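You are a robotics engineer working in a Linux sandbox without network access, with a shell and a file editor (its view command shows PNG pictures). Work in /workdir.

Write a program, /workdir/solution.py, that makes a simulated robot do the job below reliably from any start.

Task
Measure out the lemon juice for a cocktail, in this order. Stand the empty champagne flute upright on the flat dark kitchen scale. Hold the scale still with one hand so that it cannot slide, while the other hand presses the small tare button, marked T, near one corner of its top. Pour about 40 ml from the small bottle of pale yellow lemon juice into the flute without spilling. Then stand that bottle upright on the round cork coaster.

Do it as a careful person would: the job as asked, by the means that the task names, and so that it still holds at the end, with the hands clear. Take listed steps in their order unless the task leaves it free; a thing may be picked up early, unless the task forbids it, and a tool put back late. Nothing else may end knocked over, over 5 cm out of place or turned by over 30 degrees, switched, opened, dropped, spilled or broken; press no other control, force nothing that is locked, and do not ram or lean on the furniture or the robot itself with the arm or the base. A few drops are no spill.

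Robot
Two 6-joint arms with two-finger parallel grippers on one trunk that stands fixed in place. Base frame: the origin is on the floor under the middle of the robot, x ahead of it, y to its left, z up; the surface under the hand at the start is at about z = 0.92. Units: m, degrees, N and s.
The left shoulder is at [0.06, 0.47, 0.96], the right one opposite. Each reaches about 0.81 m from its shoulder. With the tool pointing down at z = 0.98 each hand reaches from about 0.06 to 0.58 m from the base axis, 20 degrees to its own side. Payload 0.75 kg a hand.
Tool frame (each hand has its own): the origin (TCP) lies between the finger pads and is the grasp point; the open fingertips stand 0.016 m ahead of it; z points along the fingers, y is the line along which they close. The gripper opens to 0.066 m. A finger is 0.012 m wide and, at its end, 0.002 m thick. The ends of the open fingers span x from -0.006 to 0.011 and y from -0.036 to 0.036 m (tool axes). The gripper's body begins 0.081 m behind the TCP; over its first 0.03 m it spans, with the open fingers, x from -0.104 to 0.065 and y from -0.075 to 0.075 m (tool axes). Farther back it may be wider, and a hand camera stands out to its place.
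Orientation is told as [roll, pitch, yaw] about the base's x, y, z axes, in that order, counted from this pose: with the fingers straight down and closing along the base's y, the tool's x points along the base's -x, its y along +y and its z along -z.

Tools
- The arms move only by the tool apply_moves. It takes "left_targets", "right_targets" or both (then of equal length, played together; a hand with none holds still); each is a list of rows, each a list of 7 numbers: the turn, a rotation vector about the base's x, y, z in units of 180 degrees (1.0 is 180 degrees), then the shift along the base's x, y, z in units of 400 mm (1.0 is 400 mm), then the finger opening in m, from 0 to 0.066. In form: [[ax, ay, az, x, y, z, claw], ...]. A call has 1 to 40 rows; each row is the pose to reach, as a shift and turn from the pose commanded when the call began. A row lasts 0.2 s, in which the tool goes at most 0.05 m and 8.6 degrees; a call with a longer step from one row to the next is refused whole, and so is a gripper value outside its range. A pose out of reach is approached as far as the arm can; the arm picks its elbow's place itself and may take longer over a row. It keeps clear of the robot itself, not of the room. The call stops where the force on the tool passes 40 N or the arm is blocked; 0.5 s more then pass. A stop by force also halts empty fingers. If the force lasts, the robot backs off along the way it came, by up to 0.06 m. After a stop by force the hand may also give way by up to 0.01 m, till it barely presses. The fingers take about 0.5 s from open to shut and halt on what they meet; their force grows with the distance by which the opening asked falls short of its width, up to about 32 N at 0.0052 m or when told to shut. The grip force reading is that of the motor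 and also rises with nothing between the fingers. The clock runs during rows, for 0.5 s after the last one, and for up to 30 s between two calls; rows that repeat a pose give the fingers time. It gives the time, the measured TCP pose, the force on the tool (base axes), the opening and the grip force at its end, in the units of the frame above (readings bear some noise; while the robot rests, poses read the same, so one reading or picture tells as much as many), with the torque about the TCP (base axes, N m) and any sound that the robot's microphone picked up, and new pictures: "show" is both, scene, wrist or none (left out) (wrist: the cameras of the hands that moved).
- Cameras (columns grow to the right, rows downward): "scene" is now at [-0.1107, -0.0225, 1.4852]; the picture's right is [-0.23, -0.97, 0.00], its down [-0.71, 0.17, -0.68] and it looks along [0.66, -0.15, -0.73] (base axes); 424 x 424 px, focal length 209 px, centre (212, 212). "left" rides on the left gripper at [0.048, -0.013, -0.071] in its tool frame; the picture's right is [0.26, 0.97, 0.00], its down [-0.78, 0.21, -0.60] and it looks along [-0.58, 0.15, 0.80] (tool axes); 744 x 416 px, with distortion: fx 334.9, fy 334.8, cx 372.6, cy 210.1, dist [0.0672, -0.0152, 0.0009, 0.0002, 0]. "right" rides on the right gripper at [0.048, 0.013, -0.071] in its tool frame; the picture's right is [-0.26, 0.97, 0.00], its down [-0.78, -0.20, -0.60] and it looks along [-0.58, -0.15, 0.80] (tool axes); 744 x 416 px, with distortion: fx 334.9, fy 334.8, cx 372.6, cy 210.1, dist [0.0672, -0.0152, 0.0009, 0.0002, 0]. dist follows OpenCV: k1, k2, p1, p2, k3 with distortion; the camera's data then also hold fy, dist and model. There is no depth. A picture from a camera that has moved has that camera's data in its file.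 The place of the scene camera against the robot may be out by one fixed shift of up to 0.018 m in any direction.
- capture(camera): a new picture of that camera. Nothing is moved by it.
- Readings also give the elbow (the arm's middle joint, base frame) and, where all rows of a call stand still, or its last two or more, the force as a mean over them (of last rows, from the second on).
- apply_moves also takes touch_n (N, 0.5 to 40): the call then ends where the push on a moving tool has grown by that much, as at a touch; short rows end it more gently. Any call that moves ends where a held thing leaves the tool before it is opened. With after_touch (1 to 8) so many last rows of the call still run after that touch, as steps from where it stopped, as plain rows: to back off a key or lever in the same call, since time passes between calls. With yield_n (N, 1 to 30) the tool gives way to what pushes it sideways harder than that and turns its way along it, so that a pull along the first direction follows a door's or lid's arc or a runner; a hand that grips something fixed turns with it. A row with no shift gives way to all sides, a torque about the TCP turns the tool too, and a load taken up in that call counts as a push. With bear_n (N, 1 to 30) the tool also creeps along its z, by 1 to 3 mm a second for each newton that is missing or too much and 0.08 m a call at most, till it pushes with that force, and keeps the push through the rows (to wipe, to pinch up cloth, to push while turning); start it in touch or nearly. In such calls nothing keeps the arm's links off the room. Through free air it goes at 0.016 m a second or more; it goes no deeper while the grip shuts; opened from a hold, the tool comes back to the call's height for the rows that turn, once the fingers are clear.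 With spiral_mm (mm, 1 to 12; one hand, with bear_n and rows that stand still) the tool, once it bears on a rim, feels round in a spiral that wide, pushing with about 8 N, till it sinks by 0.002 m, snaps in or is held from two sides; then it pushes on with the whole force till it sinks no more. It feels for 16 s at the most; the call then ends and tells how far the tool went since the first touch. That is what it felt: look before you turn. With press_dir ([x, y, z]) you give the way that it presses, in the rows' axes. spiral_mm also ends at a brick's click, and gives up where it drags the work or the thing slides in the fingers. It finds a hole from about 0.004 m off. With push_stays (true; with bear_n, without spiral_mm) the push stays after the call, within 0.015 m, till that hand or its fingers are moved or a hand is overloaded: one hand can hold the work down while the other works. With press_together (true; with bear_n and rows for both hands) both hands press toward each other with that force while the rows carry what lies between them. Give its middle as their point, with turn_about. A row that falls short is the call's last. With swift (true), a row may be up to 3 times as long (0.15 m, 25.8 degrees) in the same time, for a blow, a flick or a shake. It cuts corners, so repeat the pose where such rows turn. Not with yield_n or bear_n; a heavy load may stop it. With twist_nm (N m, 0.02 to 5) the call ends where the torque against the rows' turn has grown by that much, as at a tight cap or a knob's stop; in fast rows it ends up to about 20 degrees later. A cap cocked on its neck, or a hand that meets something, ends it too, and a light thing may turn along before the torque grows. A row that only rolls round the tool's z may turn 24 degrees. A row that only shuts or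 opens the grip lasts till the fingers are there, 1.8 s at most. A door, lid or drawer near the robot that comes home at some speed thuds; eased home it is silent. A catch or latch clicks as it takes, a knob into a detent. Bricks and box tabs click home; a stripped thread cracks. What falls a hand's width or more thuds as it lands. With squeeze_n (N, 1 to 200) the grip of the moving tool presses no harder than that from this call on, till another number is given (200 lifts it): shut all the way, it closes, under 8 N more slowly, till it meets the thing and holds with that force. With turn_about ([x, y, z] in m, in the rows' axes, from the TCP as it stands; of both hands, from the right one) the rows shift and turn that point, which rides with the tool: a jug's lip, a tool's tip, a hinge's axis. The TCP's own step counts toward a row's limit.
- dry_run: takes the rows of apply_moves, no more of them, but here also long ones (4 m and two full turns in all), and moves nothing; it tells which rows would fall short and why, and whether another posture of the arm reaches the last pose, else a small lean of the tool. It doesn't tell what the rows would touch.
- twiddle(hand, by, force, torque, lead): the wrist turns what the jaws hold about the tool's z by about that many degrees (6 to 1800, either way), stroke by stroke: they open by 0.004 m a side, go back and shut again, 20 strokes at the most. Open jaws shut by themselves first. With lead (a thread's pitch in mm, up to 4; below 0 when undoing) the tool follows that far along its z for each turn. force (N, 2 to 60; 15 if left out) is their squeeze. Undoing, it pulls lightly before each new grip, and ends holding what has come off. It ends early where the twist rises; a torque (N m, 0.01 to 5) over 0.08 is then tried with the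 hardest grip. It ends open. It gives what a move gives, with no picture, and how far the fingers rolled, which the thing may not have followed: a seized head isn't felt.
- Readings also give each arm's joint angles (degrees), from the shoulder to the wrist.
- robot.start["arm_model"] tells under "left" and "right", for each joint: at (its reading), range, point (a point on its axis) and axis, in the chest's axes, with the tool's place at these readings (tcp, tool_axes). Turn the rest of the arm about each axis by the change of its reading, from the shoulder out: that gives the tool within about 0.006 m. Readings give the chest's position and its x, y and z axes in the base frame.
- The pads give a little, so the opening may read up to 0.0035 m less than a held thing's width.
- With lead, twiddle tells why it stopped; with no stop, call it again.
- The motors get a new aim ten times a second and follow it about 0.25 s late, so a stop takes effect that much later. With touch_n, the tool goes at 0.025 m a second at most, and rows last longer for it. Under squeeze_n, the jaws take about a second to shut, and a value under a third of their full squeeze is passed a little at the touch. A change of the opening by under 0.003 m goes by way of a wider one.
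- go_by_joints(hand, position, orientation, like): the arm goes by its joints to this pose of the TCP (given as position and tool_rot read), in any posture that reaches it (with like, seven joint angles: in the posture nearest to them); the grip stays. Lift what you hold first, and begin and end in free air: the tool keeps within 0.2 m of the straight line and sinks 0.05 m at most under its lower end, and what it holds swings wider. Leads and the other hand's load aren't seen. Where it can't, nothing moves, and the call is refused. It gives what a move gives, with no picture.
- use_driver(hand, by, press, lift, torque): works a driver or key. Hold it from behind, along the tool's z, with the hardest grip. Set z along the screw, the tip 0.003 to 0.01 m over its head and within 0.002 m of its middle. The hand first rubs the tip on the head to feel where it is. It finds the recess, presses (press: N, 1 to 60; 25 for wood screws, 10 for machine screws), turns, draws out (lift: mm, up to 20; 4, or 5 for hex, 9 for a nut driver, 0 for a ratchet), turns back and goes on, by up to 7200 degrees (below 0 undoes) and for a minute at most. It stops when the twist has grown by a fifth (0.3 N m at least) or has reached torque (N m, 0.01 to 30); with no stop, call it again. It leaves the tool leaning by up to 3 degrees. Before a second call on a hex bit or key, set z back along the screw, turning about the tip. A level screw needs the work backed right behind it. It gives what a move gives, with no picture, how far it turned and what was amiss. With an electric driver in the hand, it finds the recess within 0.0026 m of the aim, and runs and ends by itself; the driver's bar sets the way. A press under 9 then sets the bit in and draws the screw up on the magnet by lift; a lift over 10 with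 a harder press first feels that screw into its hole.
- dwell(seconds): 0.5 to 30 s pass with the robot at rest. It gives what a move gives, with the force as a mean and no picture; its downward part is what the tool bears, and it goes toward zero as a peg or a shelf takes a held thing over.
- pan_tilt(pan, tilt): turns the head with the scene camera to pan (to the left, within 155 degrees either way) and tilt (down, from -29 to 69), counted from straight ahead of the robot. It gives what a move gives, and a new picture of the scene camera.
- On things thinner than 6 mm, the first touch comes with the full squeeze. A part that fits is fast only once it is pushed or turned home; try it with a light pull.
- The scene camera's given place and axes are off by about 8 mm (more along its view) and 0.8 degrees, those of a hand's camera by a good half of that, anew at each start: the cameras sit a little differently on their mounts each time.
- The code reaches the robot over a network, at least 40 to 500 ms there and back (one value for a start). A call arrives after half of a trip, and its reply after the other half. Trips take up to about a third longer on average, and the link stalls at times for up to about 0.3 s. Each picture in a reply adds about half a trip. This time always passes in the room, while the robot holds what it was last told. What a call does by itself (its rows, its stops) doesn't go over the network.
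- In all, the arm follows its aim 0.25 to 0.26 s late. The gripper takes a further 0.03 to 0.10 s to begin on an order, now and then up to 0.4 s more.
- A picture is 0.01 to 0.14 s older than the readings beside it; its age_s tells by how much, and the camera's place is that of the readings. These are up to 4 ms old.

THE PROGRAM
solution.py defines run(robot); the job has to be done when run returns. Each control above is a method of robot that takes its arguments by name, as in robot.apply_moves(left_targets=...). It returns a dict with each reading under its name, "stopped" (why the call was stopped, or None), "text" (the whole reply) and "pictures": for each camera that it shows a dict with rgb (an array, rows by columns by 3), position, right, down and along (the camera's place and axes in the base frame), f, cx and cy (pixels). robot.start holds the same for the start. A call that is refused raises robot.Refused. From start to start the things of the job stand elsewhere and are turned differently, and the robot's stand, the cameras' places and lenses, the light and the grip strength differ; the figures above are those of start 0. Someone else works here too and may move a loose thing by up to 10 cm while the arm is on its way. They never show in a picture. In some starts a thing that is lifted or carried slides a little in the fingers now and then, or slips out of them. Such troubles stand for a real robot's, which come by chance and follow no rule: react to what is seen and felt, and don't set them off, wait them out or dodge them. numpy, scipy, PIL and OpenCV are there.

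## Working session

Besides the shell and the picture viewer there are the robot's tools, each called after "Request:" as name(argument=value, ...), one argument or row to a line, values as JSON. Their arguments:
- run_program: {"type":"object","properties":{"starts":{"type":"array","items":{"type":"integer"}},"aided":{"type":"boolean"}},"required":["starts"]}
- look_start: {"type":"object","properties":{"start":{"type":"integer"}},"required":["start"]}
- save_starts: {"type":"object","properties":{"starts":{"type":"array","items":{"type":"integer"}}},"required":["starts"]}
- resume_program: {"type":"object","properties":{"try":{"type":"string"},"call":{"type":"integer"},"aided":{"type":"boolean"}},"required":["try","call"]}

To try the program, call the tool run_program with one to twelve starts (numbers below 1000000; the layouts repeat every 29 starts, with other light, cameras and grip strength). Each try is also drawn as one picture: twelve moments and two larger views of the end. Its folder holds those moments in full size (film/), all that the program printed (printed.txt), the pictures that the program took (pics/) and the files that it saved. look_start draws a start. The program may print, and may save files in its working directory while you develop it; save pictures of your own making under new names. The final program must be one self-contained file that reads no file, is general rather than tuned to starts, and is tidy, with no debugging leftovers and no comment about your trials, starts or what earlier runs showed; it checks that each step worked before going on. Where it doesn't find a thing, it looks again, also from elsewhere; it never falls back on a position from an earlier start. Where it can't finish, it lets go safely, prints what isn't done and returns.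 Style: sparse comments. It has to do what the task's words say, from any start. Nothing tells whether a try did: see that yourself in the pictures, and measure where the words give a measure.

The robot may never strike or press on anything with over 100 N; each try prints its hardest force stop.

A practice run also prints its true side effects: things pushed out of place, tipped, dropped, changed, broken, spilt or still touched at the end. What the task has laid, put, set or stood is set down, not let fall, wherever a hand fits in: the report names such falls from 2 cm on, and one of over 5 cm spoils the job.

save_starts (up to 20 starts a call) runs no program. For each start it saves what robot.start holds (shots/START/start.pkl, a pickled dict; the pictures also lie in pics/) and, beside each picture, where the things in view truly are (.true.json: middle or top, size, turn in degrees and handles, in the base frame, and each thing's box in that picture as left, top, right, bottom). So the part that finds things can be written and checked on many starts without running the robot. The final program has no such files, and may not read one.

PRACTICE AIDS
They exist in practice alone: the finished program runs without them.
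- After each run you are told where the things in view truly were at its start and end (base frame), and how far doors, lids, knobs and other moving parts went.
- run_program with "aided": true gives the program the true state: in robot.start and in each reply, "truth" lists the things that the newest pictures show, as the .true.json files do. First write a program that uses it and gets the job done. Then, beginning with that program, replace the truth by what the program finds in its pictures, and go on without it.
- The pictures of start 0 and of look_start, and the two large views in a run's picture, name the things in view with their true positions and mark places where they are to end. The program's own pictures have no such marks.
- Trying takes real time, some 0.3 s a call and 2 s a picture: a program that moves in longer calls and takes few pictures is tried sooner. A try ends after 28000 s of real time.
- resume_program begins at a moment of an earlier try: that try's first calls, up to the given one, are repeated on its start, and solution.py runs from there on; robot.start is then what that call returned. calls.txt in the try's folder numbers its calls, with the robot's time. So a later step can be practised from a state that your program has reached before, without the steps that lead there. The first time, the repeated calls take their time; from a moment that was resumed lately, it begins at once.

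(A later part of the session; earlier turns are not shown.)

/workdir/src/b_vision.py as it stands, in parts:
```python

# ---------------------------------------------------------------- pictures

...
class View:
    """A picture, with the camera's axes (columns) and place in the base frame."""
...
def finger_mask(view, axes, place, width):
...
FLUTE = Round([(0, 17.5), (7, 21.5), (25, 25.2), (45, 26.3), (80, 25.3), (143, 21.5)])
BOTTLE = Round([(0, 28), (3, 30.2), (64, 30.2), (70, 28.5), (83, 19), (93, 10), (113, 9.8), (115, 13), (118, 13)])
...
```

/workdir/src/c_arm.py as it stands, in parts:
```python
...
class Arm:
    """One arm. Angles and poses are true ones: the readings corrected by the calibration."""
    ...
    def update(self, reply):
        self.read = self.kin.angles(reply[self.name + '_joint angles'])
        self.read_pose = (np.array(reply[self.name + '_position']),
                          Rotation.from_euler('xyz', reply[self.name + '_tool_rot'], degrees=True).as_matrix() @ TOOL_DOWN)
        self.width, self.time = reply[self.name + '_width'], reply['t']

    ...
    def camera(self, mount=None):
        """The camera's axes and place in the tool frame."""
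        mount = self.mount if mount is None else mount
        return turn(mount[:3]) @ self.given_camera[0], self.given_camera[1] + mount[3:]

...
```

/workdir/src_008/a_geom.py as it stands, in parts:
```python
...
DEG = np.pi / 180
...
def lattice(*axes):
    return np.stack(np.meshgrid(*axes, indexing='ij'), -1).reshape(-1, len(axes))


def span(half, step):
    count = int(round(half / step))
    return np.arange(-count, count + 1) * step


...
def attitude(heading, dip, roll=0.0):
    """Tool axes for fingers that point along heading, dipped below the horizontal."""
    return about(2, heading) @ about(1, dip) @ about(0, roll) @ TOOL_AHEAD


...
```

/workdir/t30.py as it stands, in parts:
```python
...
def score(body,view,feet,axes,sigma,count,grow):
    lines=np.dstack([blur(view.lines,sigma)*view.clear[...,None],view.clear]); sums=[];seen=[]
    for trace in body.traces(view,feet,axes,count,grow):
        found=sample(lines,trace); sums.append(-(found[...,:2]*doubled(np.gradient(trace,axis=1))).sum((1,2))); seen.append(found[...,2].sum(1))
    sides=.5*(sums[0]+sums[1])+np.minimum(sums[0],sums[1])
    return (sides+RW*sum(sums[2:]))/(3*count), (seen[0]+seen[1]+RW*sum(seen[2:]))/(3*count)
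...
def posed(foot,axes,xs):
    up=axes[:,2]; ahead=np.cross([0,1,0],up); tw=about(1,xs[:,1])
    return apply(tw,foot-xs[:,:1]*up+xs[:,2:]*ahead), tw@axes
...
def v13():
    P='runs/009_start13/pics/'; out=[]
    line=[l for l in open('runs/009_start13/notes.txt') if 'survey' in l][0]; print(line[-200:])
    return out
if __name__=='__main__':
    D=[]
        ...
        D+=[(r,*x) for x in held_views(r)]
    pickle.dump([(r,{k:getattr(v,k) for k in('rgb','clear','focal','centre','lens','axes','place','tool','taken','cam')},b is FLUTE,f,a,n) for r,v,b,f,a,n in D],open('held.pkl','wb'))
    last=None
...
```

```bash
cd /workdir && cat > t31.py <<'E'
from t30 import *
def load():
    D=[]
    for r,d,fl,f,a,n in pickle.load(open('held.pkl','rb')):
        v=View.__new__(View); v.__dict__.update(d); D.append((r,v,FLUTE if fl else BOTTLE,f,a,n))
    st=pickle.load(open('shots/13/start.pkl','rb')); arm=Arm(type('R',(),dict(start=st)),'left',None); arm.mount=np.array([-8.5,-2.1,-8.7,2.4,.1,-1.26])/1000
    A=attitude(0.,45*DEG); 
    for n,w in((79,.0491),(90,.046)):
        p=dict(st['pictures']['left']); p['rgb']=cv2.imread(f'runs/009_start13/pics/{n:03d}_left.png')[:,:,::-1].copy(); v=View(p)
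        ca,cp=arm.camera(); v.tool=(np.zeros(3),A); v.axes,v.place=A@ca,A@cp; v.clear=finger_mask(v,ca,cp,w); v.taken=(0,0,w)
        D.append(('009_start13',v,FLUTE,A.T@np.array([0,0,-.098]),A.T,n))
    return D
def best(v,body,foot,axes,xs,sigma,count=48,grow=-.0008):
    p,R=v.tool; f,a=posed(foot,axes,xs); s,n=score(body,v,p+f@R.T,R@a,sigma,count,grow); q=s/np.maximum(n,.25); b=(s/(n+.3)).argmax(); return xs[b],q[b],q
if __name__=='__main__':
  D=load()
  for sigma in(2.5,4):
    last=None
    for r,v,b,f,a,n in D:
        if (r,b)!=last:
            if not last or r!=last[0]: print('\n',r[4:],end=' ')
            last=(r,b); x,s,_=best(v,b,f,a,lattice(span(.004,.001),[0],span(.008,.001)),sigma); f0=posed(f,a,x[None])[0][0]; w0=v.taken[2]
            print(f"[{'F' if b is FLUTE else 'B'} {x[0]*1e3:.0f},{x[2]*1e3:.0f}|{s*100:.0f}]",end=' '); continue
        xs=lattice(np.arange(-.004,.04,.001),span(30*DEG,1.5*DEG),[0])
        x,s,q=best(v,b,f0,a,xs,sigma); q0=q[np.abs(xs).sum(1).argmin()]
        print(f"({x[0]*1e3:.0f},{x[1]/DEG:.0f}|{s*100:.0f}/{q0*100:.0f}"+(f" w{(w0-v.taken[2])*1e3:.1f})" if abs(w0-v.taken[2])>.00015 else ')'),end=' ')
    print()
E
timeout 550 python3 t31.py
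```

```text
 start0 [F 0,0|52] (0,2|48/47) (0,2|49/47) [B 1,1|37] (0,-6|35/32) (0,0|38/38) (-1,0|36/33) (-1,0|35/32) (-1,0|35/34) (-1,0|35/33) (-2,-4|33/30) 
 start2 [F -2,-5|58] (1,-2|53/50) (1,0|52/47) [B 1,2|43] (-1,3|35/33) (-1,3|33/28) (-1,3|34/30) (-1,2|39/34) (-1,3|38/34) (-1,3|38/34) (0,3|34/29) 
 start3 [F -1,0|50] (0,0|43/43) (0,2|44/41) [B -4,7|31] (2,-20|39/39) (-1,3|33/32) (0,2|33/31 w-0.2) (-1,-6|33/31 w-0.2) (-1,-3|35/30 w-0.2) (-2,-2|33/29 w-0.2) (-1,-12|38/26) 
 start5 [F -1,-3|43] (-1,3|47/39) (-1,4|44/31) [B -4,0|39] (2,2|33/29) (1,2|30/27) (2,2|30/29) (1,0|36/32) (1,0|33/31) (1,0|38/34) (2,2|32/29) 
 start10 [F -4,-3|47] (1,-2|50/49) (1,0|50/45) [B -1,-2|40] (0,0|31/31) (0,-2|32/30) (0,-2|31/29) (0,-2|32/30) (1,-2|32/29) (1,-2|32/29) (-1,-6|34/29) 
 start12 [F -1,-1|46] (0,2|38/37) (0,3|36/29) [B 0,3|36] (0,2|34/33) (0,2|33/32) (0,2|34/34) (0,2|35/35) (0,0|38/38) (0,0|38/38) 
 start9 [F -2,1|47] (-1,2|38/36) (0,2|37/34) [B -1,4|28] (0,3|35/31 w0.3) (0,0|29/29 w0.3) (0,0|30/30 w0.3) (1,0|32/32 w0.4) (0,0|36/36 w0.4) (7,-24|33/28 w0.4) 
 start11 [F 1,-4|50] (-1,3|39/35) (0,3|39/34 w0.2) [B 2,-3|38] (0,-6|41/36) (-1,0|34/31) (-1,-8|35/31) (0,0|35/35 w0.2) (0,-2|38/37 w0.2) (0,-3|39/36 w0.5) 
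 start17 [F -3,-1|50] (1,-2|47/47) (2,0|46/43) [B 2,-1|37] (0,-4|42/38 w0.3) (-1,-2|37/33 w0.3) (-1,0|39/35 w0.3) (-3,-4|36/33 w0.2) (-1,-2|40/36 w0.2) (0,-6|45/38 w0.2) (-3,-3|29/25 w0.3) (-2,0|32/27) (-2,0|34/29) 
 start13 [F -2,8|37] (27,30|38/22 w3.1) 

 start0 [F -1,2|46] (0,2|42/41) (0,2|43/41) [B 1,1|34] (0,-6|33/29) (-1,-2|35/35) (-1,0|34/32) (-1,0|33/30) (-1,0|32/31) (-1,0|32/30) (-2,-4|31/30) 
 start2 [F -4,-1|52] (-3,4|52/44) (-3,6|49/38) [B 1,2|39] (0,2|33/32) (-1,3|30/28) (-1,3|31/29) (-1,2|35/33) (0,2|35/33) (0,2|34/33) (0,3|31/28) 
 start3 [F -1,0|44] (0,0|39/39) (0,2|39/38) [B -4,7|29] (1,-15|35/36) (-1,2|31/30) (-1,3|29/28 w-0.2) (-1,-6|29/28 w-0.2) (-1,-3|31/27 w-0.2) (-2,-2|29/27 w-0.2) (-1,-12|33/26) 
 start5 [F -1,-3|41] (-1,3|42/38) (-1,4|39/32) [B -3,-1|36] (1,0|29/28) (1,0|28/26) (1,-2|27/25) (1,-2|31/28) (1,-2|30/27) (1,-2|34/31) (1,0|29/26) 
 start10 [F -4,-3|45] (0,0|46/46) (1,0|46/44) [B -1,-2|38] (0,0|28/28) (0,-2|30/28) (0,-2|28/27) (0,-2|29/28) (1,-2|29/27) (0,-3|30/28) (-1,-12|30/28) 
 start12 [F -1,-1|40] (0,2|34/34) (0,3|33/29) [B 2,1|34] (-1,0|32/31) (-1,0|31/31) (-1,0|32/32) (0,0|32/32) (-1,0|34/34) (-1,0|35/35) 
 start9 [F -3,3|41] (-1,3|37/34) (-1,4|37/31) [B 1,0|26] (1,4|34/30 w0.3) (0,0|28/28 w0.3) (0,3|29/27 w0.3) (1,-3|31/29 w0.4) (1,-3|35/31 w0.4) (-1,0|29/28 w0.4) 
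 start11 [F 1,-4|46] (0,2|35/34) (0,3|35/33 w0.2) [B 2,-3|34] (0,-4|37/35) (-1,0|31/29) (-1,-6|31/29) (0,0|32/32 w0.2) (0,-2|35/34 w0.2) (0,-3|36/33 w0.5) 
 start17 [F -3,-1|46] (1,-2|43/43) (1,0|42/40) [B 2,-2|35] (0,-6|38/34 w0.3) (0,-2|34/32 w0.3) (-1,-2|36/35 w0.3) (-1,-2|36/34 w0.2) (-1,-2|38/37 w0.2) (-1,-9|41/33 w0.2) (-1,-2|27/26 w0.3) (-1,-2|30/28) (-1,-2|31/29) 
 start13 [F -2,8|35] (27,30|34/22 w3.1) 
```

```bash
cd /workdir && ls && wc -l src/*.py && cat build.sh && cat src/a_geom.py && cat src/z_dev.py
```

```text
__pycache__
base.py
build.sh
cal.pkl
dog.py
dv.py
err0.py
ex1.py
ex2.py
ex3.py
glyph.pkl
held.pkl
lay.py
log.pkl
m1.txt
m2.txt
mm.py
mock.py
mock2.py
mont.py
pics
runs
shots
solution.py
src
src_008
start0
stub.py
t1.py
t10.py
t11.py
t12.py
t13.py
t14.py
t15.py
t16.py
t17.py
t18.py
t2.py
t20.py
t21.py
t22.py
t23.py
t24.py
t25.py
t26.py
t27.py
t28.py
t29.py
t3.py
t30.py
t31.py
t4.py
t5.py
t6.py
t7.py
t8.py
t9.py
tab.py
util.py
v
vis0.py
vis1.py
w5.pkl
  161 src/a_geom.py
  326 src/b_vision.py
  207 src/c_arm.py
   63 src/d_read.py
  278 src/e_plan.py
  340 src/f_job.py
   59 src/z_dev.py
 1434 total
#!/bin/bash
cd /workdir; cat src/[a-y]_*.py src/z_dev.py > solution.py; python3 -m py_compile solution.py
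"""Stands a flute on a kitchen scale, tares it, pours 40 ml of lemon juice and parks the bottle."""
from functools import cached_property
from itertools import product

import cv2
import numpy as np
from scipy.optimize import least_squares
from scipy.spatial.transform import Rotation

TABLE = 0.92
SCALE_TOP = TABLE + 0.018
UP = np.array([0.0, 0.0, 1.0])
DEG = np.pi / 180
OPEN = 0.066


class Trouble(Exception):
    """A step that could not be done."""


# ---------------------------------------------------------------- geometry

def unit(v):
    return v / (np.linalg.norm(v, axis=-1, keepdims=True) + 1e-12)


def turn(vector):
    return Rotation.from_rotvec(vector).as_matrix()


def turn_of(matrix):
    return Rotation.from_matrix(matrix).as_rotvec()


def about(axis, angle):
    """Rotation matrices about coordinate axis 0, 1 or 2."""
    angle = np.asarray(angle, float)
    i, j = (axis + 1) % 3, (axis + 2) % 3
    out = np.zeros(angle.shape + (3, 3))
    out[..., axis, axis] = 1
    out[..., i, i] = out[..., j, j] = np.cos(angle)
    out[..., j, i] = np.sin(angle)
    out[..., i, j] = -np.sin(angle)
    return out


def apply(matrix, vector):
    return np.einsum('...ij,...j->...i', matrix, vector)


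def wrap(angle):
    return (angle + np.pi) % (2 * np.pi) - np.pi


def azimuth(v):
    return np.arctan2(v[..., 1], v[..., 0])


def level(angle):
    return np.stack([np.cos(angle), np.sin(angle), 0 * angle], -1)


def gap(a, b):
    """Horizontal distance."""
    return np.linalg.norm(np.asarray(a)[..., :2] - np.asarray(b)[..., :2], axis=-1)


def lattice(*axes):
    return np.stack(np.meshgrid(*axes, indexing='ij'), -1).reshape(-1, len(axes))


def span(half, step):
    count = int(round(half / step))
    return np.arange(-count, count + 1) * step


TOOL_AHEAD = about(1, np.pi / 2)
TOOL_DOWN = about(1, np.pi)


def attitude(heading, dip, roll=0.0):
    """Tool axes for fingers that point along heading, dipped below the horizontal."""
    return about(2, heading) @ about(1, dip) @ about(0, roll) @ TOOL_AHEAD


def blend(keys, count):
    """Poses (position, axes) from each key pose to the next, the first one included."""
    yield keys[0]
    for (position, axes), (goal, goal_axes) in zip(keys, keys[1:]):
        twist = turn_of(goal_axes @ np.swapaxes(axes, -1, -2))
        for share in np.arange(1, count + 1) / count:
            yield position + share * (goal - position), turn(share * twist) @ axes


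def short_of(value, wish):
    """A cost that rises from nothing at the wish to one at zero."""
    return np.maximum(1 - value / wish, 0) ** 2


def rounded_box(centre, size, radius, step):
    """Points and tangents round a flat rectangle, counter-clockwise."""
    points, tangents = [], []
    for side in range(4):
        out, along = level(side * np.pi / 2), level((side + 1) * np.pi / 2)
        depth, half = size[side % 2] / 2, size[1 - side % 2] / 2 - radius
        for s in span(half - step / 2, step):
            points.append(out * depth + along * s)
            tangents.append(along)
        for a in np.arange(step / radius / 2, np.pi / 2, step / radius):
            points.append(out * (depth - radius + radius * np.cos(a)) + along * (half + radius * np.sin(a)))
            tangents.append(along * np.cos(a) - out * np.sin(a))
    return np.array(points) + centre, np.array(tangents)


class Kinematics:
    """A shoulder, an elbow and a spherical wrist, sized from the robot's own arm model."""
    JOINTS = [0, 1, 3, 4, 5, 6]

    def __init__(self, start, side):
        model = start['arm_model'][side]
        point, axis = np.array(model['point']), np.array(model['axis'])
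        upper, fore, hand = point[3] - point[1], point[5] - point[3], model['tcp'] - point[5]
        self.shoulder = point[1] + start['chest position']
        self.upper, self.fore, self.hand = np.linalg.norm([upper, fore, hand], axis=1)
        self.sign = np.sign([axis[0, 2], 1, 1, axis[4] @ fore, 1, axis[6] @ hand])
        self.home = self.angles(model['at'])
        self.kink = np.arctan2(upper @ level(self.home[0]), upper[2]) - self.home[1]
        self.limits = np.sort(np.radians(model['range'])[self.JOINTS] * self.sign[:, None]).T

    def angles(self, reading):
        return np.radians(reading)[self.JOINTS] * self.sign

    def elbow(self, q):
        lean = q[..., 1] + self.kink
        return self.shoulder + self.upper * (np.sin(lean)[..., None] * level(q[..., 0]) + np.cos(lean)[..., None] * UP)

    def wrist(self, position, axes):
        return position - self.hand * axes[..., 2] - self.shoulder

    def forward(self, q):
        fore = about(2, q[..., 0]) @ about(1, q[..., 1] + q[..., 2] - np.pi / 2)
        hand = fore @ about(0, q[..., 3]) @ about(1, q[..., 4]) @ about(0, q[..., 5])
        return self.elbow(q) + self.fore * fore[..., 0] + self.hand * hand[..., 0], hand @ TOOL_AHEAD

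    def inverse(self, position, axes, near=None):
        """Joint angles, and how far they are inside the limits (negative: out of reach)."""
        wrist = self.wrist(position, axes)
        reach = np.linalg.norm(wrist, axis=-1)
        slope = np.arcsin(wrist[..., 2] / reach)
        at_shoulder = np.arccos(np.clip((self.upper ** 2 + reach ** 2 - self.fore ** 2) / (2 * self.upper * reach), -1, 1))
        at_wrist = np.arccos(np.clip((self.fore ** 2 + reach ** 2 - self.upper ** 2) / (2 * self.fore * reach), -1, 1))
        swing, lift, droop = azimuth(wrist), np.pi / 2 - slope - at_shoulder - self.kink, at_wrist - slope
        m = np.swapaxes(about(2, swing) @ about(1, droop), -1, -2) @ axes @ TOOL_AHEAD.T
        q = np.stack([swing, lift, droop + np.pi / 2 - lift, np.arctan2(m[..., 1, 0], -m[..., 2, 0]),
                      np.arccos(np.clip(m[..., 0, 0], -1, 1)), np.arctan2(m[..., 0, 1], m[..., 0, 2])], -1)
        flipped = q.copy()
        flipped[..., 3:] = wrap(q[..., 3:] * [1, -1, 1] + [np.pi, 0, np.pi])
        roll = 0 if near is None else near[..., 3]
        q = np.where((abs(flipped[..., 3] - roll) < abs(q[..., 3] - roll))[..., None], flipped, q)
        margin = np.minimum(q - self.limits[0], self.limits[1] - q).min(-1)
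        return q, np.minimum(margin, (self.upper + self.fore - reach) * 15)


# ---- development only
import pickle, time, traceback
_LOG = []
_T = [0.0]
def _fmt(x):
    if isinstance(x, (list, tuple)): return '(' + ' '.join(_fmt(v) for v in x) + ')'
    if isinstance(x, np.ndarray): return '[' + ' '.join(_fmt(v) for v in x.ravel()) + ']'
    if isinstance(x, (float, np.floating)): return f'{x:.4f}'.rstrip('0') if abs(x) < 1.5 else f'{x:.1f}'
    return str(x)
def note(*a):
    _LOG.append(('note', _T[0], a))
    with open('notes.txt', 'a') as f: f.write(f'{_T[0]:6.1f} v{sum(e[0] == "view" for e in _LOG) - 1} ' + ' '.join(_fmt(x) for x in a) + '\n')
class _Proxy:
    def __init__(s, r): s._r = r; s.start = r.start; s.Refused = r.Refused; s.n = 0
    def __getattr__(s, name):
        def call(**kw):
            s.n += 1
            if s.n > 1500: raise SystemExit('too many calls')
            out = getattr(s._r, name)(**kw)
            _T[0] = out.get('t', _T[0])
            _LOG.append(('call', _T[0], (name, {k: v for k, v in kw.items() if 'targets' not in k}, {k: v for k, v in out.items() if k != 'pictures'})))
            if out.get('stopped'): note('STOPPED', out['stopped'])
            for line in out.get('text', '').split('\n'):
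                if 'sound' in line.lower() or 'short' in line.lower(): note('TEXT', line[:200])
            return out
        return call
_view0, _over0, _follow0, _run0 = Arm.view, Bar.overview, Arm.follow, run
def _view(self):
    v = _view0(self); _LOG.append(('view', _T[0], (self, v))); return v
def _over(self, *a, **k):
    v = _over0(self, *a, **k); _LOG.append(('view', _T[0], (None, v))); return v
def _follow(self, path, *a, **k):
    _follow0(self, path, *a, **k)
    goal = np.reshape(path, (-1, 6))[-1]
    _LOG.append(('move', _T[0], (self.name, goal, self.q, self.pose[0] - self.kin.forward(goal)[0], self.sag.copy())))
    if k.get('free', True) and abs(goal - self.q).max() > 3 * DEG: note('OFF', self.name, goal / DEG, (self.q - goal) / DEG)
Arm.view, Bar.overview, Arm.follow = _view, _over, _follow
def run(robot):
    import threading, os, signal
    def bark():
        time.sleep(3600); print('WATCHDOG', flush=True); os._exit(3)
    threading.Thread(target=bark, daemon=True).start()
    open('notes.txt', 'w').close(); _LOG.clear(); t0 = time.time()
    try: _run0(_Proxy(robot))
    except Exception: note(traceback.format_exc()); print(traceback.format_exc()[-600:])
    finally:
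        out = []
        for kind, t, x in _LOG:
            if kind == 'view':
                arm, v = x
                if arm: arm.locate(v)
                x = dict(cam=arm.name if arm else 'scene', png=cv2.imencode('.png', v.rgb)[1], focal=v.focal, centre=v.centre, lens=v.lens, axes=v.axes, place=v.place,
                         clear=cv2.imencode('.png', (v.clear > 0).astype(np.uint8))[1], tool=getattr(v, 'tool', None), taken=getattr(v, 'taken', None))
            if kind == 'note': x = tuple(a if isinstance(a, (str, float, int, np.ndarray, np.floating)) else _fmt(a) for a in x)
            out.append((kind, t, x))
        pickle.dump(out, open('log.pkl', 'wb'))
        print('real s', round(time.time() - t0), 'robot s', round(_T[0]), 'views', sum(e[0] == 'view' for e in out))
```

```bash
cd /workdir && cat src/b_vision.py
```

```text
# ---------------------------------------------------------------- pictures

def sample(image, pixels):
    """Bilinear lookup; zero outside the picture."""
    flat = np.clip(pixels, -9, 9999).reshape(-1, 2).astype(np.float32)
    padded = np.vstack([flat, np.zeros((-len(flat) % 1024, 2), np.float32)]).reshape(-1, 1024, 2)
    out = cv2.remap(image, padded, None, cv2.INTER_LINEAR, borderMode=cv2.BORDER_CONSTANT)
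    return out.reshape((-1,) + image.shape[2:])[:len(flat)].reshape(pixels.shape[:-1] + image.shape[2:])


def blur(image, sigma):
    return cv2.GaussianBlur(image, (0, 0), sigma)


def slopes(image):
    return np.dstack([cv2.Sobel(image, cv2.CV_32F, 1, 0), cv2.Sobel(image, cv2.CV_32F, 0, 1)]) / 8


def doubled(v, floor=1e-6):
    """A direction with its angle doubled, so that both senses agree; weak vectors fade out."""
    x, y = v[..., 0], v[..., 1]
    return np.stack([x * x - y * y, 2 * x * y], -1) / (x * x + y * y + floor ** 2)[..., None]


def across(v):
    return unit(v[..., ::-1] * [1, -1])


class View:
    """A picture, with the camera's axes (columns) and place in the base frame."""

    def __init__(self, picture):
        self.rgb = picture['rgb']
        self.focal = np.array([picture['f'], picture.get('fy', picture['f'])])
        self.centre = np.array([picture['cx'], picture['cy']])
        self.lens = np.array(picture.get('dist', np.zeros(5)), float)
        self.axes = Rotation.from_matrix(np.array([picture[k] for k in ('right', 'down', 'along')]).T).as_matrix()
        self.place = np.array(picture['position'], float)
        self.clear = np.ones(self.rgb.shape[:2], np.float32)

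    @cached_property
    def grey(self):
        return self.rgb.astype(np.float32).mean(2)

    @cached_property
    def gradient(self):
        return slopes(blur(np.log(self.grey + 15), 0.8))

    @cached_property
    def lines(self):
        """Direction of thin, sharp lines, as glass shows them."""
        light = np.log(self.grey + 25)
        return doubled(slopes(blur(light, 0.6) - blur(light, 2.5)), 0.025).astype(np.float32)

    @cached_property
    def pale(self):
        """How much a pixel looks like lit juice or cork, 0 to 1."""
        red, green, blue = np.moveaxis(self.rgb.astype(np.float32), 2, 0)
        bright = np.minimum(red, green)
        warm = np.clip((bright - blue) / 20, 0, 1)
        return np.maximum(np.clip((bright - 70) / 50, 0, 1) * warm, 0.85 * np.clip((bright - 190) / 40, 0, 1))

    def pixels(self, local):
        k1, k2, p1, p2 = self.lens[:4]
        depth = np.maximum(local[..., 2], 1e-4)
        x, y = local[..., 0] / depth, local[..., 1] / depth
        r2 = np.minimum(x * x + y * y, 2.5)
        gain = 1 + k1 * r2 + k2 * r2 * r2
        return np.stack([x * gain + 2 * p1 * x * y + p2 * (r2 + 2 * x * x),
                         y * gain + 2 * p2 * x * y + p1 * (r2 + 2 * y * y)], -1) * self.focal + self.centre

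    def project(self, points):
        return self.pixels((points - self.place) @ self.axes)

    def sees(self, points):
        return sample(self.clear, self.project(points)) > 0.99


def snap(project, x, points, tangents, respond, spread, reaches):
    """Moves the pose x until the model's edges lie on the picture's.

    Returns the pose, each point's support from 0 to 1, and the information that the edges gave.
    """
    for reach in reaches:
        at = project(x, points)
        normal = across(project(x, points + 1e-4 * tangents) - at)
        offsets = span(reach, 0.25)
        strength = respond(at[:, None] + offsets[:, None] * normal[:, None], normal[:, None])
        best = (strength * np.exp(-0.5 * (offsets / reach) ** 2)).argmax(1)
        target = at + offsets[best, None] * normal
        trust = np.clip(strength[np.arange(len(best)), best], 0, 1)
        for _ in range(4):
            miss, *moved = [((project(x + step, points) - target) * normal).sum(1)
                            for step in np.vstack([0 * x, 1e-5 * np.eye(len(x))])]
            jacobian = (np.array(moved) - miss) / 1e-5
            weighted = jacobian * trust / (1 + (4 * miss / reach) ** 2)
            information = weighted @ jacobian.T
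            x = x - np.linalg.solve(information + np.diag(spread ** -2.0), weighted @ miss + x / spread ** 2)
    return x, trust * (abs(miss) < 1), information


# ---------------------------------------------------------------- the fingers

# Corners of one shut finger in the tool frame, and the straight edges between them.
FINGER = np.array([[8.1, 0, 17.2], [-1.8, 0, 17.0], [-23.5, 5.8, -43.5], [18.5, 6.1, -38.5], [1.8, 1.7, -0.5],
                   [-14.4, 6.1, -46.5], [10.1, 6.5, -44.5], [8.0, 1.8, 17.2], [19.3, 25.8, -38.5]]) / 1000
FINGER_EDGES = [(0, 1), (1, 2), (0, 3), (4, 5), (4, 6), (7, 8)]


def finger_corners(width):
    return [(FINGER + [0, width / 2, 0]) * [1, side, 1] for side in (-1, 1)]


def fit_mount(views, axes, place):
    """Turn and shift of a hand camera on its mount, from the open fingers' edges in several pictures."""
    edges = [(corners[a], corners[b], 6 if b == 1 else 18) for corners in finger_corners(OPEN) for a, b in FINGER_EDGES]
    points = np.vstack([a + np.linspace(0.12, 0.9, n)[:, None] * (b - a) for a, b, n in edges])
    tangents = np.vstack([[unit(b - a)] * n for a, b, n in edges])
    lasting = np.mean([doubled(v.gradient, 0.02) for v in views], 0).astype(np.float32)
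    contrast = np.median([np.linalg.norm(v.gradient, axis=2) for v in views], 0).astype(np.float32)
    pixels = views[0].pixels
    shifts = lattice(*[span(0.018, 0.0012)] * 3)
    normal = doubled(across(pixels((points + 1e-4 * tangents - place) @ axes) - pixels((points - place) @ axes)))[::3]
    found = sample(blur(lasting, 3), pixels((points[::3] - place - shifts[:, None]) @ axes))
    x = np.r_[0, 0, 0, shifts[(found * normal).sum((1, 2)).argmax()]]

    def respond(at, normal):
        return sample(contrast, at) / 0.03 * np.clip((sample(lasting, at) * doubled(normal)).sum(-1), 0, 1)

    x, support, information = snap(lambda x, p: pixels((p - place - x[3:]) @ turn(x[:3]) @ axes), x, points, tangents,
                                   respond, np.array([0.004] * 3 + [0.01] * 3), (8, 6, 4, 3, 2))
    return x, information * (support.mean() > 0.3)


def finger_mask(view, axes, place, width):
    mask = np.ones(view.rgb.shape[:2], np.uint8)
    for corners in finger_corners(width):
        inner, far, tip, outer = view.pixels((corners[[1, 2, 7, 8]] - place) @ axes)
        wedge = [inner, tip, outer, tip + 8 * (outer - tip), inner + 8 * (far - inner), far]
        cv2.fillPoly(mask, [np.round(wedge).astype(np.int32)], 0)
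    return cv2.erode(mask, np.ones((11, 11), np.uint8)).astype(np.float32)


# ---------------------------------------------------------------- the scale

# The scale's own frame: on its top, x to the reader's right, y away from the reader.
DISPLAY, DISPLAY_SIZE = np.array([0, -0.0855, 0]), (0.061, 0.0248)
BUTTON = np.array([0.055, -0.086, 0.002])
HOLD_SPOT = np.array([-0.058, -0.088, 0])
PAN = np.array([0, 0.018, 0])
SCALE_SIZE = (0.169, 0.219)


class Scale:
    def __init__(self, origin, axes, quality=0.0, information=None):
        self.origin, self.axes, self.quality, self.information = origin, axes, quality, information
        self.yaw = azimuth(axes[:, 0])

    def at(self, local):
        return self.origin + local @ self.axes.T

    def covers(self, points, margin=0.0):
        return (abs((points - self.origin) @ self.axes)[..., :2] < np.array(SCALE_SIZE) / 2 + margin).all(-1)

    def corners(self, centre, size):
        return self.at(centre + lattice([-0.5, 0.5], [-0.5, 0.5], [0]) * [*size, 0])

    def flat(self):
        return Scale(np.r_[self.origin[:2], SCALE_TOP], about(2, self.yaw), self.quality)


def scale_edges(step, badge=False):
    """Points and tangents of the top's outline and of its bright patches, and which are the latter."""
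    parts = [rounded_box(0, SCALE_SIZE, 0.018, step), rounded_box(DISPLAY, DISPLAY_SIZE, 0.0005, step / 2)]
    if badge:
        parts.append(rounded_box([0, 0.0915, 0], (0.044, 0.01), 0.002, step))
    points, tangents = (np.vstack(column) for column in zip(*parts))
    return points, tangents, np.arange(len(points)) >= len(parts[0][0])


def search_scale(view, centre, half, yaws, keep=3, step=0.003):
    """The best matches of the scale's top in the picture, laid flat onto the counter."""
    reach = int(0.145 / step)
    xs, ys = (centre[i] + span(half[i] + reach * step, step) for i in (0, 1))
    at = view.project(np.dstack([*np.meshgrid(xs, ys), np.full((len(ys), len(xs)), SCALE_TOP)]))
    seen = cv2.erode(sample(view.clear, at), np.ones((5, 5))) > 0.99
    g = slopes(blur(sample(np.log(blur(view.grey, 0.6) + 15), at), 0.7)) * seen[..., None]
    features = np.dstack([g / np.sqrt((g * g).sum(2, keepdims=True) + 0.12 ** 2), doubled(g, 0.04)]).astype(np.float32)
    points, tangents, bright = scale_edges(step, badge=True)
    matches = []
    for yaw in yaws:
        axes = about(2, yaw)
        outward = across((tangents @ axes.T)[:, :2])
        cells = np.round((points @ axes.T)[:, :2] / step).astype(int) + reach
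        pattern = np.zeros((2 * reach + 1, 2 * reach + 1, 4), np.float32)
        np.add.at(pattern, (cells[:, 1], cells[:, 0]), np.c_[-0.7 * outward * bright[:, None], doubled(outward) * ~bright[:, None]])
        score = cv2.matchTemplate(features, blur(pattern, 0.8), cv2.TM_CCORR) / len(points)
        row, column = np.unravel_index(score.argmax(), score.shape)
        matches.append(Scale(np.array([xs[column + reach], ys[row + reach], SCALE_TOP]), axes, float(score.max())))
    return sorted(matches, key=lambda match: -match.quality)[:keep]


def fit_scale(view, guess, loose=False):
    """The scale's pose from its edges; loose while the camera's own pose is still uncertain."""
    points, tangents, bright = scale_edges(0.004)
    spread = np.array([0.06, 0.06, 0.1, 0.03, 0.03, 0.015] if loose else [0.003, 0.003, 0.1, 0.03, 0.03, 0.001])

    def respond(at, normal):
        g = sample(view.gradient, at)
        rise = (g * normal).sum(-1)
        strength = np.where(bright[:, None], rise, abs(rise)) - abs((g * across(normal)).sum(-1))
        return strength / 0.06 * (sample(view.clear, at).min(1, keepdims=True) > 0.99)

    x, support, information = snap(lambda x, p: view.project(guess.at(p @ turn(x[:3]).T + x[3:])), np.zeros(6),
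                                   points, tangents, respond, spread, (7, 5, 3, 2, 2))
    quality = 0.6 * support[~bright].mean() + 0.4 * support[bright].mean()
    return Scale(guess.at(x[3:]), guess.axes @ turn(x[:3]), quality, information)


def find_scale(view, guess, shift, twist, loose=False):
    yaws = guess.yaw + span(twist, 1.5 * DEG)
    guesses = search_scale(view, guess.origin, (shift, shift), yaws) + [guess]
    return max((fit_scale(view, g, loose) for g in guesses), key=lambda scale: scale.quality)


# ---------------------------------------------------------------- round things

class Round:
    """A body of revolution; the profile gives (height, radius) in mm."""

    def __init__(self, profile):
        self.heights, self.radii = np.array(profile, float).T / 1000
        self.height, self.radius = self.heights[-1], self.radii.max()

    def radius_at(self, height):
        return np.interp(height, self.heights, self.radii)

    def outline(self, eye, count, grow=0.0):
        """Curves seen from eyes (n, 3) in the body's frame: both sides, the rim's far and near arcs, the foot's near arc."""
        h = np.linspace(0.03, 0.98, count) * self.height
        r, lean = self.radius_at(h) + grow, (self.radius_at(h + 0.002) - self.radius_at(h - 0.002)) / 0.004
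        toward = azimuth(eye)[:, None]
        graze = np.arccos(np.clip((r - lean * (h - eye[:, 2:])) / gap(eye, [0, 0])[:, None], -0.95, 0.95))
        arc = np.linspace(-1.2, 1.2, max(count // 3, 5))
        sides = [r[:, None] * level(toward + side * graze) + h[:, None] * UP for side in (-1, 1)]
        rims = [(self.radii[-1] + grow) * level(toward + arc + side) + (self.height + grow / 2) * UP for side in (np.pi, 0)]
        return sides + rims + [(self.radii[0] + grow) * level(toward + arc) - grow / 2 * UP]

    def traces(self, view, feet, axes, count, grow=0.0):
        eye = apply(np.swapaxes(axes, -1, -2), view.place - feet)
        into = np.swapaxes(axes, -1, -2) @ view.axes
        return [view.pixels((curve - eye[:, None]) @ into) for curve in self.outline(eye, count, grow)]

    def balls(self):
        """Heights and radii of balls that cover the body."""
        heights = np.linspace(0.02, self.height - 0.01, 6)
        return heights, self.radius_at(heights)

    def line_score(self, view, feet, fine, axes=np.eye(3)):
        """How well the picture's lines follow the outline, and the share of the outline in view."""
        count = 36 if fine else 18
        lines = np.dstack([blur(view.lines, 1.3 if fine else 2.0) * view.clear[..., None], view.clear])
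        sums, seen = [], []
        for trace in self.traces(view, feet, axes, count, -0.0008):
            found = sample(lines, trace)
            sums.append(-(found[..., :2] * doubled(np.gradient(trace, axis=1))).sum((1, 2)))
            seen.append(found[..., 2].sum(1))
        sides = 0.5 * (sums[0] + sums[1]) + np.minimum(sums[0], sums[1])
        return (sides + sum(sums[2:])) / (3 * count), sum(seen) / (3 * count)

    def pale_score(self, view, feet, fine):
        """How much paler it is just inside the outline than just outside, and the share of the outline in view."""
        image = np.dstack([view.pale, view.clear])
        scores, seen = [], []
        coarse = max(1, np.linalg.norm(feet[0] - view.place) / view.focal[0] / 0.0018)
        for margin in coarse * np.array([0.001, 0.002, 0.004] if fine else [0.004]):
            traces = (self.traces(view, feet, np.eye(3), 6, grow) for grow in (-margin, margin))
            inside, outside = (sample(image, np.concatenate(t[:3] + t[4:], 1)) for t in traces)
            seen.append(inside[..., 1] * outside[..., 1])
            scores.append((inside[..., 0] - outside[..., 0]) * seen[-1])
        return np.mean(scores, (0, 2)), np.mean(seen, (0, 2))


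FLUTE = Round([(0, 17.5), (7, 21.5), (25, 25.2), (45, 26.3), (80, 25.3), (143, 21.5)])
BOTTLE = Round([(0, 28), (3, 30.2), (64, 30.2), (70, 28.5), (83, 19), (93, 10), (113, 9.8), (115, 13), (118, 13)])
COASTER = Round([(0, 50), (6, 50)])
COUNTER = lattice(np.arange(0.27, 0.82, 0.0035), np.arange(-0.55, 0.55, 0.0035), [TABLE])


def bottle_score(poured):
    juice = Round([(0, 27), (5, 29.3), (max(59 - 0.37 * poured, 20), 29.3)])
    return lambda *sight: np.mean([juice.pale_score(*sight), BOTTLE.line_score(*sight)], 0)


class Thing:
    """A round thing: where its foot is, and what the pictures so far say for each place on the counter."""

    def __init__(self, name, body, score, enough):
        self.name, self.body, self.score, self.enough = name, body, score, enough
        self.foot, self.views, self.votes = None, [], np.zeros((2, len(COUNTER)))

    def forget(self):
        self.views, self.votes = [], 0 * self.votes

    def vote(self, view, places):
        shown = view.sees(places + self.body.height / 3 * UP)
        if shown.any():
            self.votes[:, shown] += self.score(view, places[shown], False)

    def likeliest(self, places, allowed):
        return places[(self.votes[0] / (self.votes[1] + 0.7) - ~allowed).argmax()]

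    def match(self, views, near, half):
        """The place near the given one that suits the views best, and each view's score for it."""
        for reach, step, fine in ((half, 0.002, False), (0.004, 0.0005, True)):
            feet = near + lattice(span(reach, step), span(reach, step), [0])
            scores, seen = np.moveaxis([self.score(view, feet, fine) for view in views], 1, 0)
            best = (scores.sum(0) / (seen.sum(0) + 0.3)).argmax()
            near = feet[best]
        return near, scores[:, best] / np.maximum(seen[:, best], 0.5)

    def distance(self, points):
        offset = points - self.foot
        return np.hypot(np.maximum(gap(offset, [0, 0]) - self.body.radius, 0), np.maximum(offset[..., 2] - self.body.height, 0))
```

```bash
cd /workdir && cat src/c_arm.py
```

```text
# ---------------------------------------------------------------- an arm

def hand_balls(width, side):
    """Balls (x, y, z, radius) in the tool frame that cover the hand; the first four are the finger ends."""
    finger = [(0.003, 0.002, 0.009, 0.008), (0.001, 0.007, -0.012, 0.012), (0, 0.015, -0.035, 0.02), (0, 0.018, -0.062, 0.025)]
    fingers = [(x, sign * (y + width / 2), z, r) for x, y, z, r in finger for sign in (-1, 1)]
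    body = [(0, -0.052, -0.095, 0.03), (0, 0, -0.1, 0.035), (0, 0.052, -0.095, 0.03), (-0.05, 0, -0.11, 0.027),
            (-0.083, 0, -0.1, 0.031), (0.048, -0.013 * side, -0.088, 0.021), (0, 0, -0.15, 0.038), (0, 0, -0.2, 0.04)]
    return np.array(fingers + body)


class Arm:
    """One arm. Angles and poses are true ones: the readings corrected by the calibration."""
    PLAY = np.array([0.15, 0.8, 0.38, 0.12, 0.22, 0.12]) * DEG
    MOST_SAG = np.array([0.6, 2.0, 2.0, 0.8, 1.5, 0.8]) * DEG
    STIFFNESS = np.array([200, 200, 200, 60, 60, 60])

    def __init__(self, robot, name, report):
        self.robot, self.name, self.side, self.report = robot, name, 1 if name == 'left' else -1, report
        self.kin = Kinematics(robot.start, name)
        self.offset, self.mount = np.zeros(6), np.zeros(6)
        self.grip = OPEN
        self.held = self.held_foot = self.held_axes = self.held_width = None
        self.update(robot.start)
        position, axes = self.read_pose
        self.first_view = View(robot.start['pictures'][name])
        self.given_camera = axes.T @ self.first_view.axes, axes.T @ (self.first_view.place - position)
        self.aim = self.read.copy()
        self.sag = np.array([0, -0.4, -0.5, 0, 0.2, 0]) * DEG

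    def update(self, reply):
        self.read = self.kin.angles(reply[self.name + '_joint angles'])
        self.read_pose = (np.array(reply[self.name + '_position']),
                          Rotation.from_euler('xyz', reply[self.name + '_tool_rot'], degrees=True).as_matrix() @ TOOL_DOWN)
        self.width, self.time = reply[self.name + '_width'], reply['t']

    @property
    def q(self):
        return self.read + self.offset

    @property
    def pose(self):
        return self.corrected(self.read, self.read_pose, self.offset)

    @property
    def load(self):
        """The held thing's foot and axes."""
        position, axes = self.pose
        return position + axes @ self.held_foot, axes @ self.held_axes

    def lost_load(self):
        return self.held and self.width < self.held_width - 0.008

    def corrected(self, read, read_pose, offset):
        positions, axes = self.kin.forward(np.array([read, read + offset]))
        return read_pose[0] + positions[1] - positions[0], axes[1] @ axes[0].T @ read_pose[1]

    def camera(self, mount=None):
        """The camera's axes and place in the tool frame."""
        mount = self.mount if mount is None else mount
        return turn(mount[:3]) @ self.given_camera[0], self.given_camera[1] + mount[3:]

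    def view(self):
        view = View(self.robot.capture(camera=self.name)['pictures'][self.name])
        view.taken = self.read, self.read_pose, self.width
        return self.locate(view)

    def locate(self, view):
        view.tool = position, axes = self.corrected(*view.taken[:2], self.offset)
        camera_axes, camera_place = self.camera()
        view.axes, view.place = axes @ camera_axes, position + axes @ camera_place
        view.clear = finger_mask(view, camera_axes, camera_place, view.taken[2])
        return view

    def balls(self, q, width=None):
        """Centres (..., n, 3) and radii of balls that cover the hand and the forearm."""
        hand = hand_balls(self.width if width is None else width, self.side)
        position, axes = self.kin.forward(q)
        centres = position[..., None, :] + hand[:, :3] @ np.swapaxes(axes, -1, -2)
        wrist, elbow = centres[..., -1:, :], self.kin.elbow(q)[..., None, :]
        forearm = wrist + np.linspace(0.17, 1, 6)[:, None] * (elbow - wrist)
        return np.concatenate([centres, forearm], -2), np.r_[hand[:, 3], [0.037] * 6]

    def all_balls(self, q):
        """The same with the load."""
        centres, radii = self.balls(q)
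        if not self.held:
            return centres, radii
        heights, sizes = self.held.body.balls()
        position, axes = self.kin.forward(q)
        load = position[..., None, :] + (self.held_foot + heights[:, None] * self.held_axes[:, 2]) @ np.swapaxes(axes, -1, -2)
        return np.concatenate([centres, load], -2), np.r_[radii, sizes]

    def straight(self, *keys):
        """The joint path that takes the tool straight from pose to pose."""
        path, keys = [self.q], [self.pose, *keys]
        for a, b in zip(keys, keys[1:]):
            count = int(max(np.linalg.norm(b[0] - a[0]) / 0.01, np.linalg.norm(turn_of(b[1] @ a[1].T)) / (3 * DEG))) + 1
            for position, axes in list(blend([a, b], count))[1:]:
                q, margin = self.kin.inverse(position, axes, path[-1])
                if margin < 0:
                    raise Trouble(f'the {self.name} arm cannot reach far enough')
                path.append(q)
        return np.array(path[1:])

    def follow(self, path, speed=0.03, hold=1, free=True):
        """Runs through a joint path at so many metres a row, leading each joint by its friction."""
        path = np.vstack([self.q, np.reshape(path, (-1, 6))])
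        count = int(np.linalg.norm(np.diff(path, axis=0), axis=1).max() / (0.5 * DEG)) + 4
        knots = np.arange(len(path))
        path = np.stack([np.interp(np.linspace(0, knots[-1], knots[-1] * count + 1), knots, joint) for joint in path.T], 1)
        lead = np.clip((self.aim - self.read - self.sag) / self.PLAY, -1, 1)
        aims = [self.aim]
        for before, q in zip(path, path[1:]):
            lead = np.clip(lead + (q - before) / (0.05 * DEG), -1, 1)
            aims.append(q - self.offset + self.sag + self.PLAY * lead)
        self.send(np.array(aims), speed, hold)
        if free:
            lag = self.aim - self.read - self.PLAY * lead
            self.sag += 0.75 * (abs(lead) > 0.99) * (np.clip(lag, -self.MOST_SAG, self.MOST_SAG) - self.sag)

    def send(self, aims, speed, hold, **options):
        positions, axes = self.kin.forward(aims)
        shift = np.linalg.norm(np.diff(positions, axis=0), axis=1)
        twist = np.linalg.norm(turn_of(axes[1:] @ np.swapaxes(axes[:-1], 1, 2)), axis=1)
        effort = np.maximum.reduce([shift, 0.3 * twist, 0.2 * abs(np.diff(aims, axis=0)).max(1)])
        length = np.r_[0, np.cumsum(effort + 1e-9)]
        count = int(1.2 * length[-1] / speed) + 1
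        time = np.arange(count + 1) / count
        marks = length[-1] * (time - 0.2 * np.sin(2 * np.pi * time) / (2 * np.pi))
        stops = np.stack([np.interp(marks, length, joint) for joint in aims.T], 1)
        stops = np.vstack([stops, np.repeat(aims[-1:], hold, 0)])
        for first in range(0, len(stops) - 1, 40):
            positions, axes = self.kin.forward(stops[first:first + 41])
            rows = np.c_[turn_of(axes[1:] @ axes[0].T) / np.pi, (positions[1:] - positions[0]) / 0.4]
            reply = self.robot.apply_moves(**{self.name + '_targets': [[*row, self.grip] for row in rows.tolist()]}, **options)
            self.report(reply)
            if reply['stopped'] or self.lost_load():
                self.aim = self.read + self.sag
                raise Trouble(f"the {self.name} arm had to stop: {reply['stopped'] or 'its grip is empty'}")
        self.aim = aims[-1].copy()

    def move(self, position, axes=None, speed=0.015, within=None, **options):
        """Goes straight to a pose and, if asked, corrects what friction left."""
        axes = self.pose[1] if axes is None else axes
        self.follow(self.straight((position, axes)), speed, **options)
        for _ in range(3 if within else 0):
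            if np.linalg.norm(self.pose[0] - position) < within:
                break
            self.follow(self.straight((position, axes)), 0.02, hold=2)

    def push(self, point, newtons):
        """Leans on a point of the tool, straight down, by setting each joint's aim ahead as far as its torque asks."""
        positions, axes = self.kin.forward(self.q + 1e-4 * np.vstack([np.zeros(6), np.eye(6)]))
        heights = (positions + axes @ point)[:, 2]
        self.send(np.array([self.aim, self.aim - newtons * (heights[1:] - heights[0]) / 1e-4 / self.STIFFNESS]), 0.008, 2)

    def wait(self, seconds):
        self.report(self.robot.dwell(seconds=seconds))

    def fingers(self, width, rows=3, **options):
        self.grip = width
        self.send(np.array([self.aim, self.aim]), 1.0, rows, **options)


def calibrate(sightings, mounts, guess):
    """Joint offsets and camera mounts of the arms, from views of the scale; returns its pose and the views' misfits."""
    arms = list(mounts)
    spread = np.r_[np.tile([0.015, 0.015, 0.015, 0.03, 0.04, 0.07] + [0.007] * 3 + [0.006] * 3, len(arms)), 0.03, 0.03, 0.1]
    noise = np.diag(np.array([0.003] * 3 + [0.0008] * 3) ** 2)
    terms = []
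    for arm, view, seen in sightings:
        covariance = np.linalg.inv(seen.information + np.eye(6)) + noise
        terms.append((arm, view, view.axes.T @ seen.axes, view.axes.T @ (seen.origin - view.place),
                      np.linalg.cholesky(np.linalg.inv(covariance)).T))
    roots = {arm: np.linalg.cholesky(information + 1e-6 * np.eye(6)).T / 2 for arm, (_, information) in mounts.items()}

    def unpack(x):
        own = {arm: np.split(x[12 * i:12 * i + 12], 2) for i, arm in enumerate(arms)}
        return own, Scale(guess.origin + [x[-3], x[-2], 0], about(2, guess.yaw + x[-1]))

    def misfits(x):
        own, scale = unpack(x)
        out = []
        for arm, view, axes_seen, origin_seen, weight in terms:
            position, axes = arm.corrected(*view.taken[:2], own[arm][0])
            camera_axes, camera_place = arm.camera(own[arm][1])
            origin = position + axes @ (camera_place + camera_axes @ origin_seen)
            out.append(weight @ np.r_[turn_of(scale.axes.T @ axes @ camera_axes @ axes_seen), (origin - scale.origin) @ scale.axes])
        return np.array(out)

    def residuals(x, trust):
        own = unpack(x)[0]
        return np.concatenate([(misfits(x) * trust[:, None]).ravel(), x / spread]
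                              + [roots[arm] @ (own[arm][1] - mounts[arm][0]) for arm in arms])

    x, trust = np.zeros(len(spread)), np.ones(len(terms))
    for _ in range(5):
        x = least_squares(residuals, x, x_scale=spread, args=(trust,), max_nfev=3).x
        misfit = np.linalg.norm(misfits(x), axis=1)
        trust = 1 / np.sqrt(1 + (misfit / 4) ** 2)
    own, scale = unpack(x)
    for arm in arms:
        arm.offset, arm.mount = own[arm]
    return scale, misfit
```

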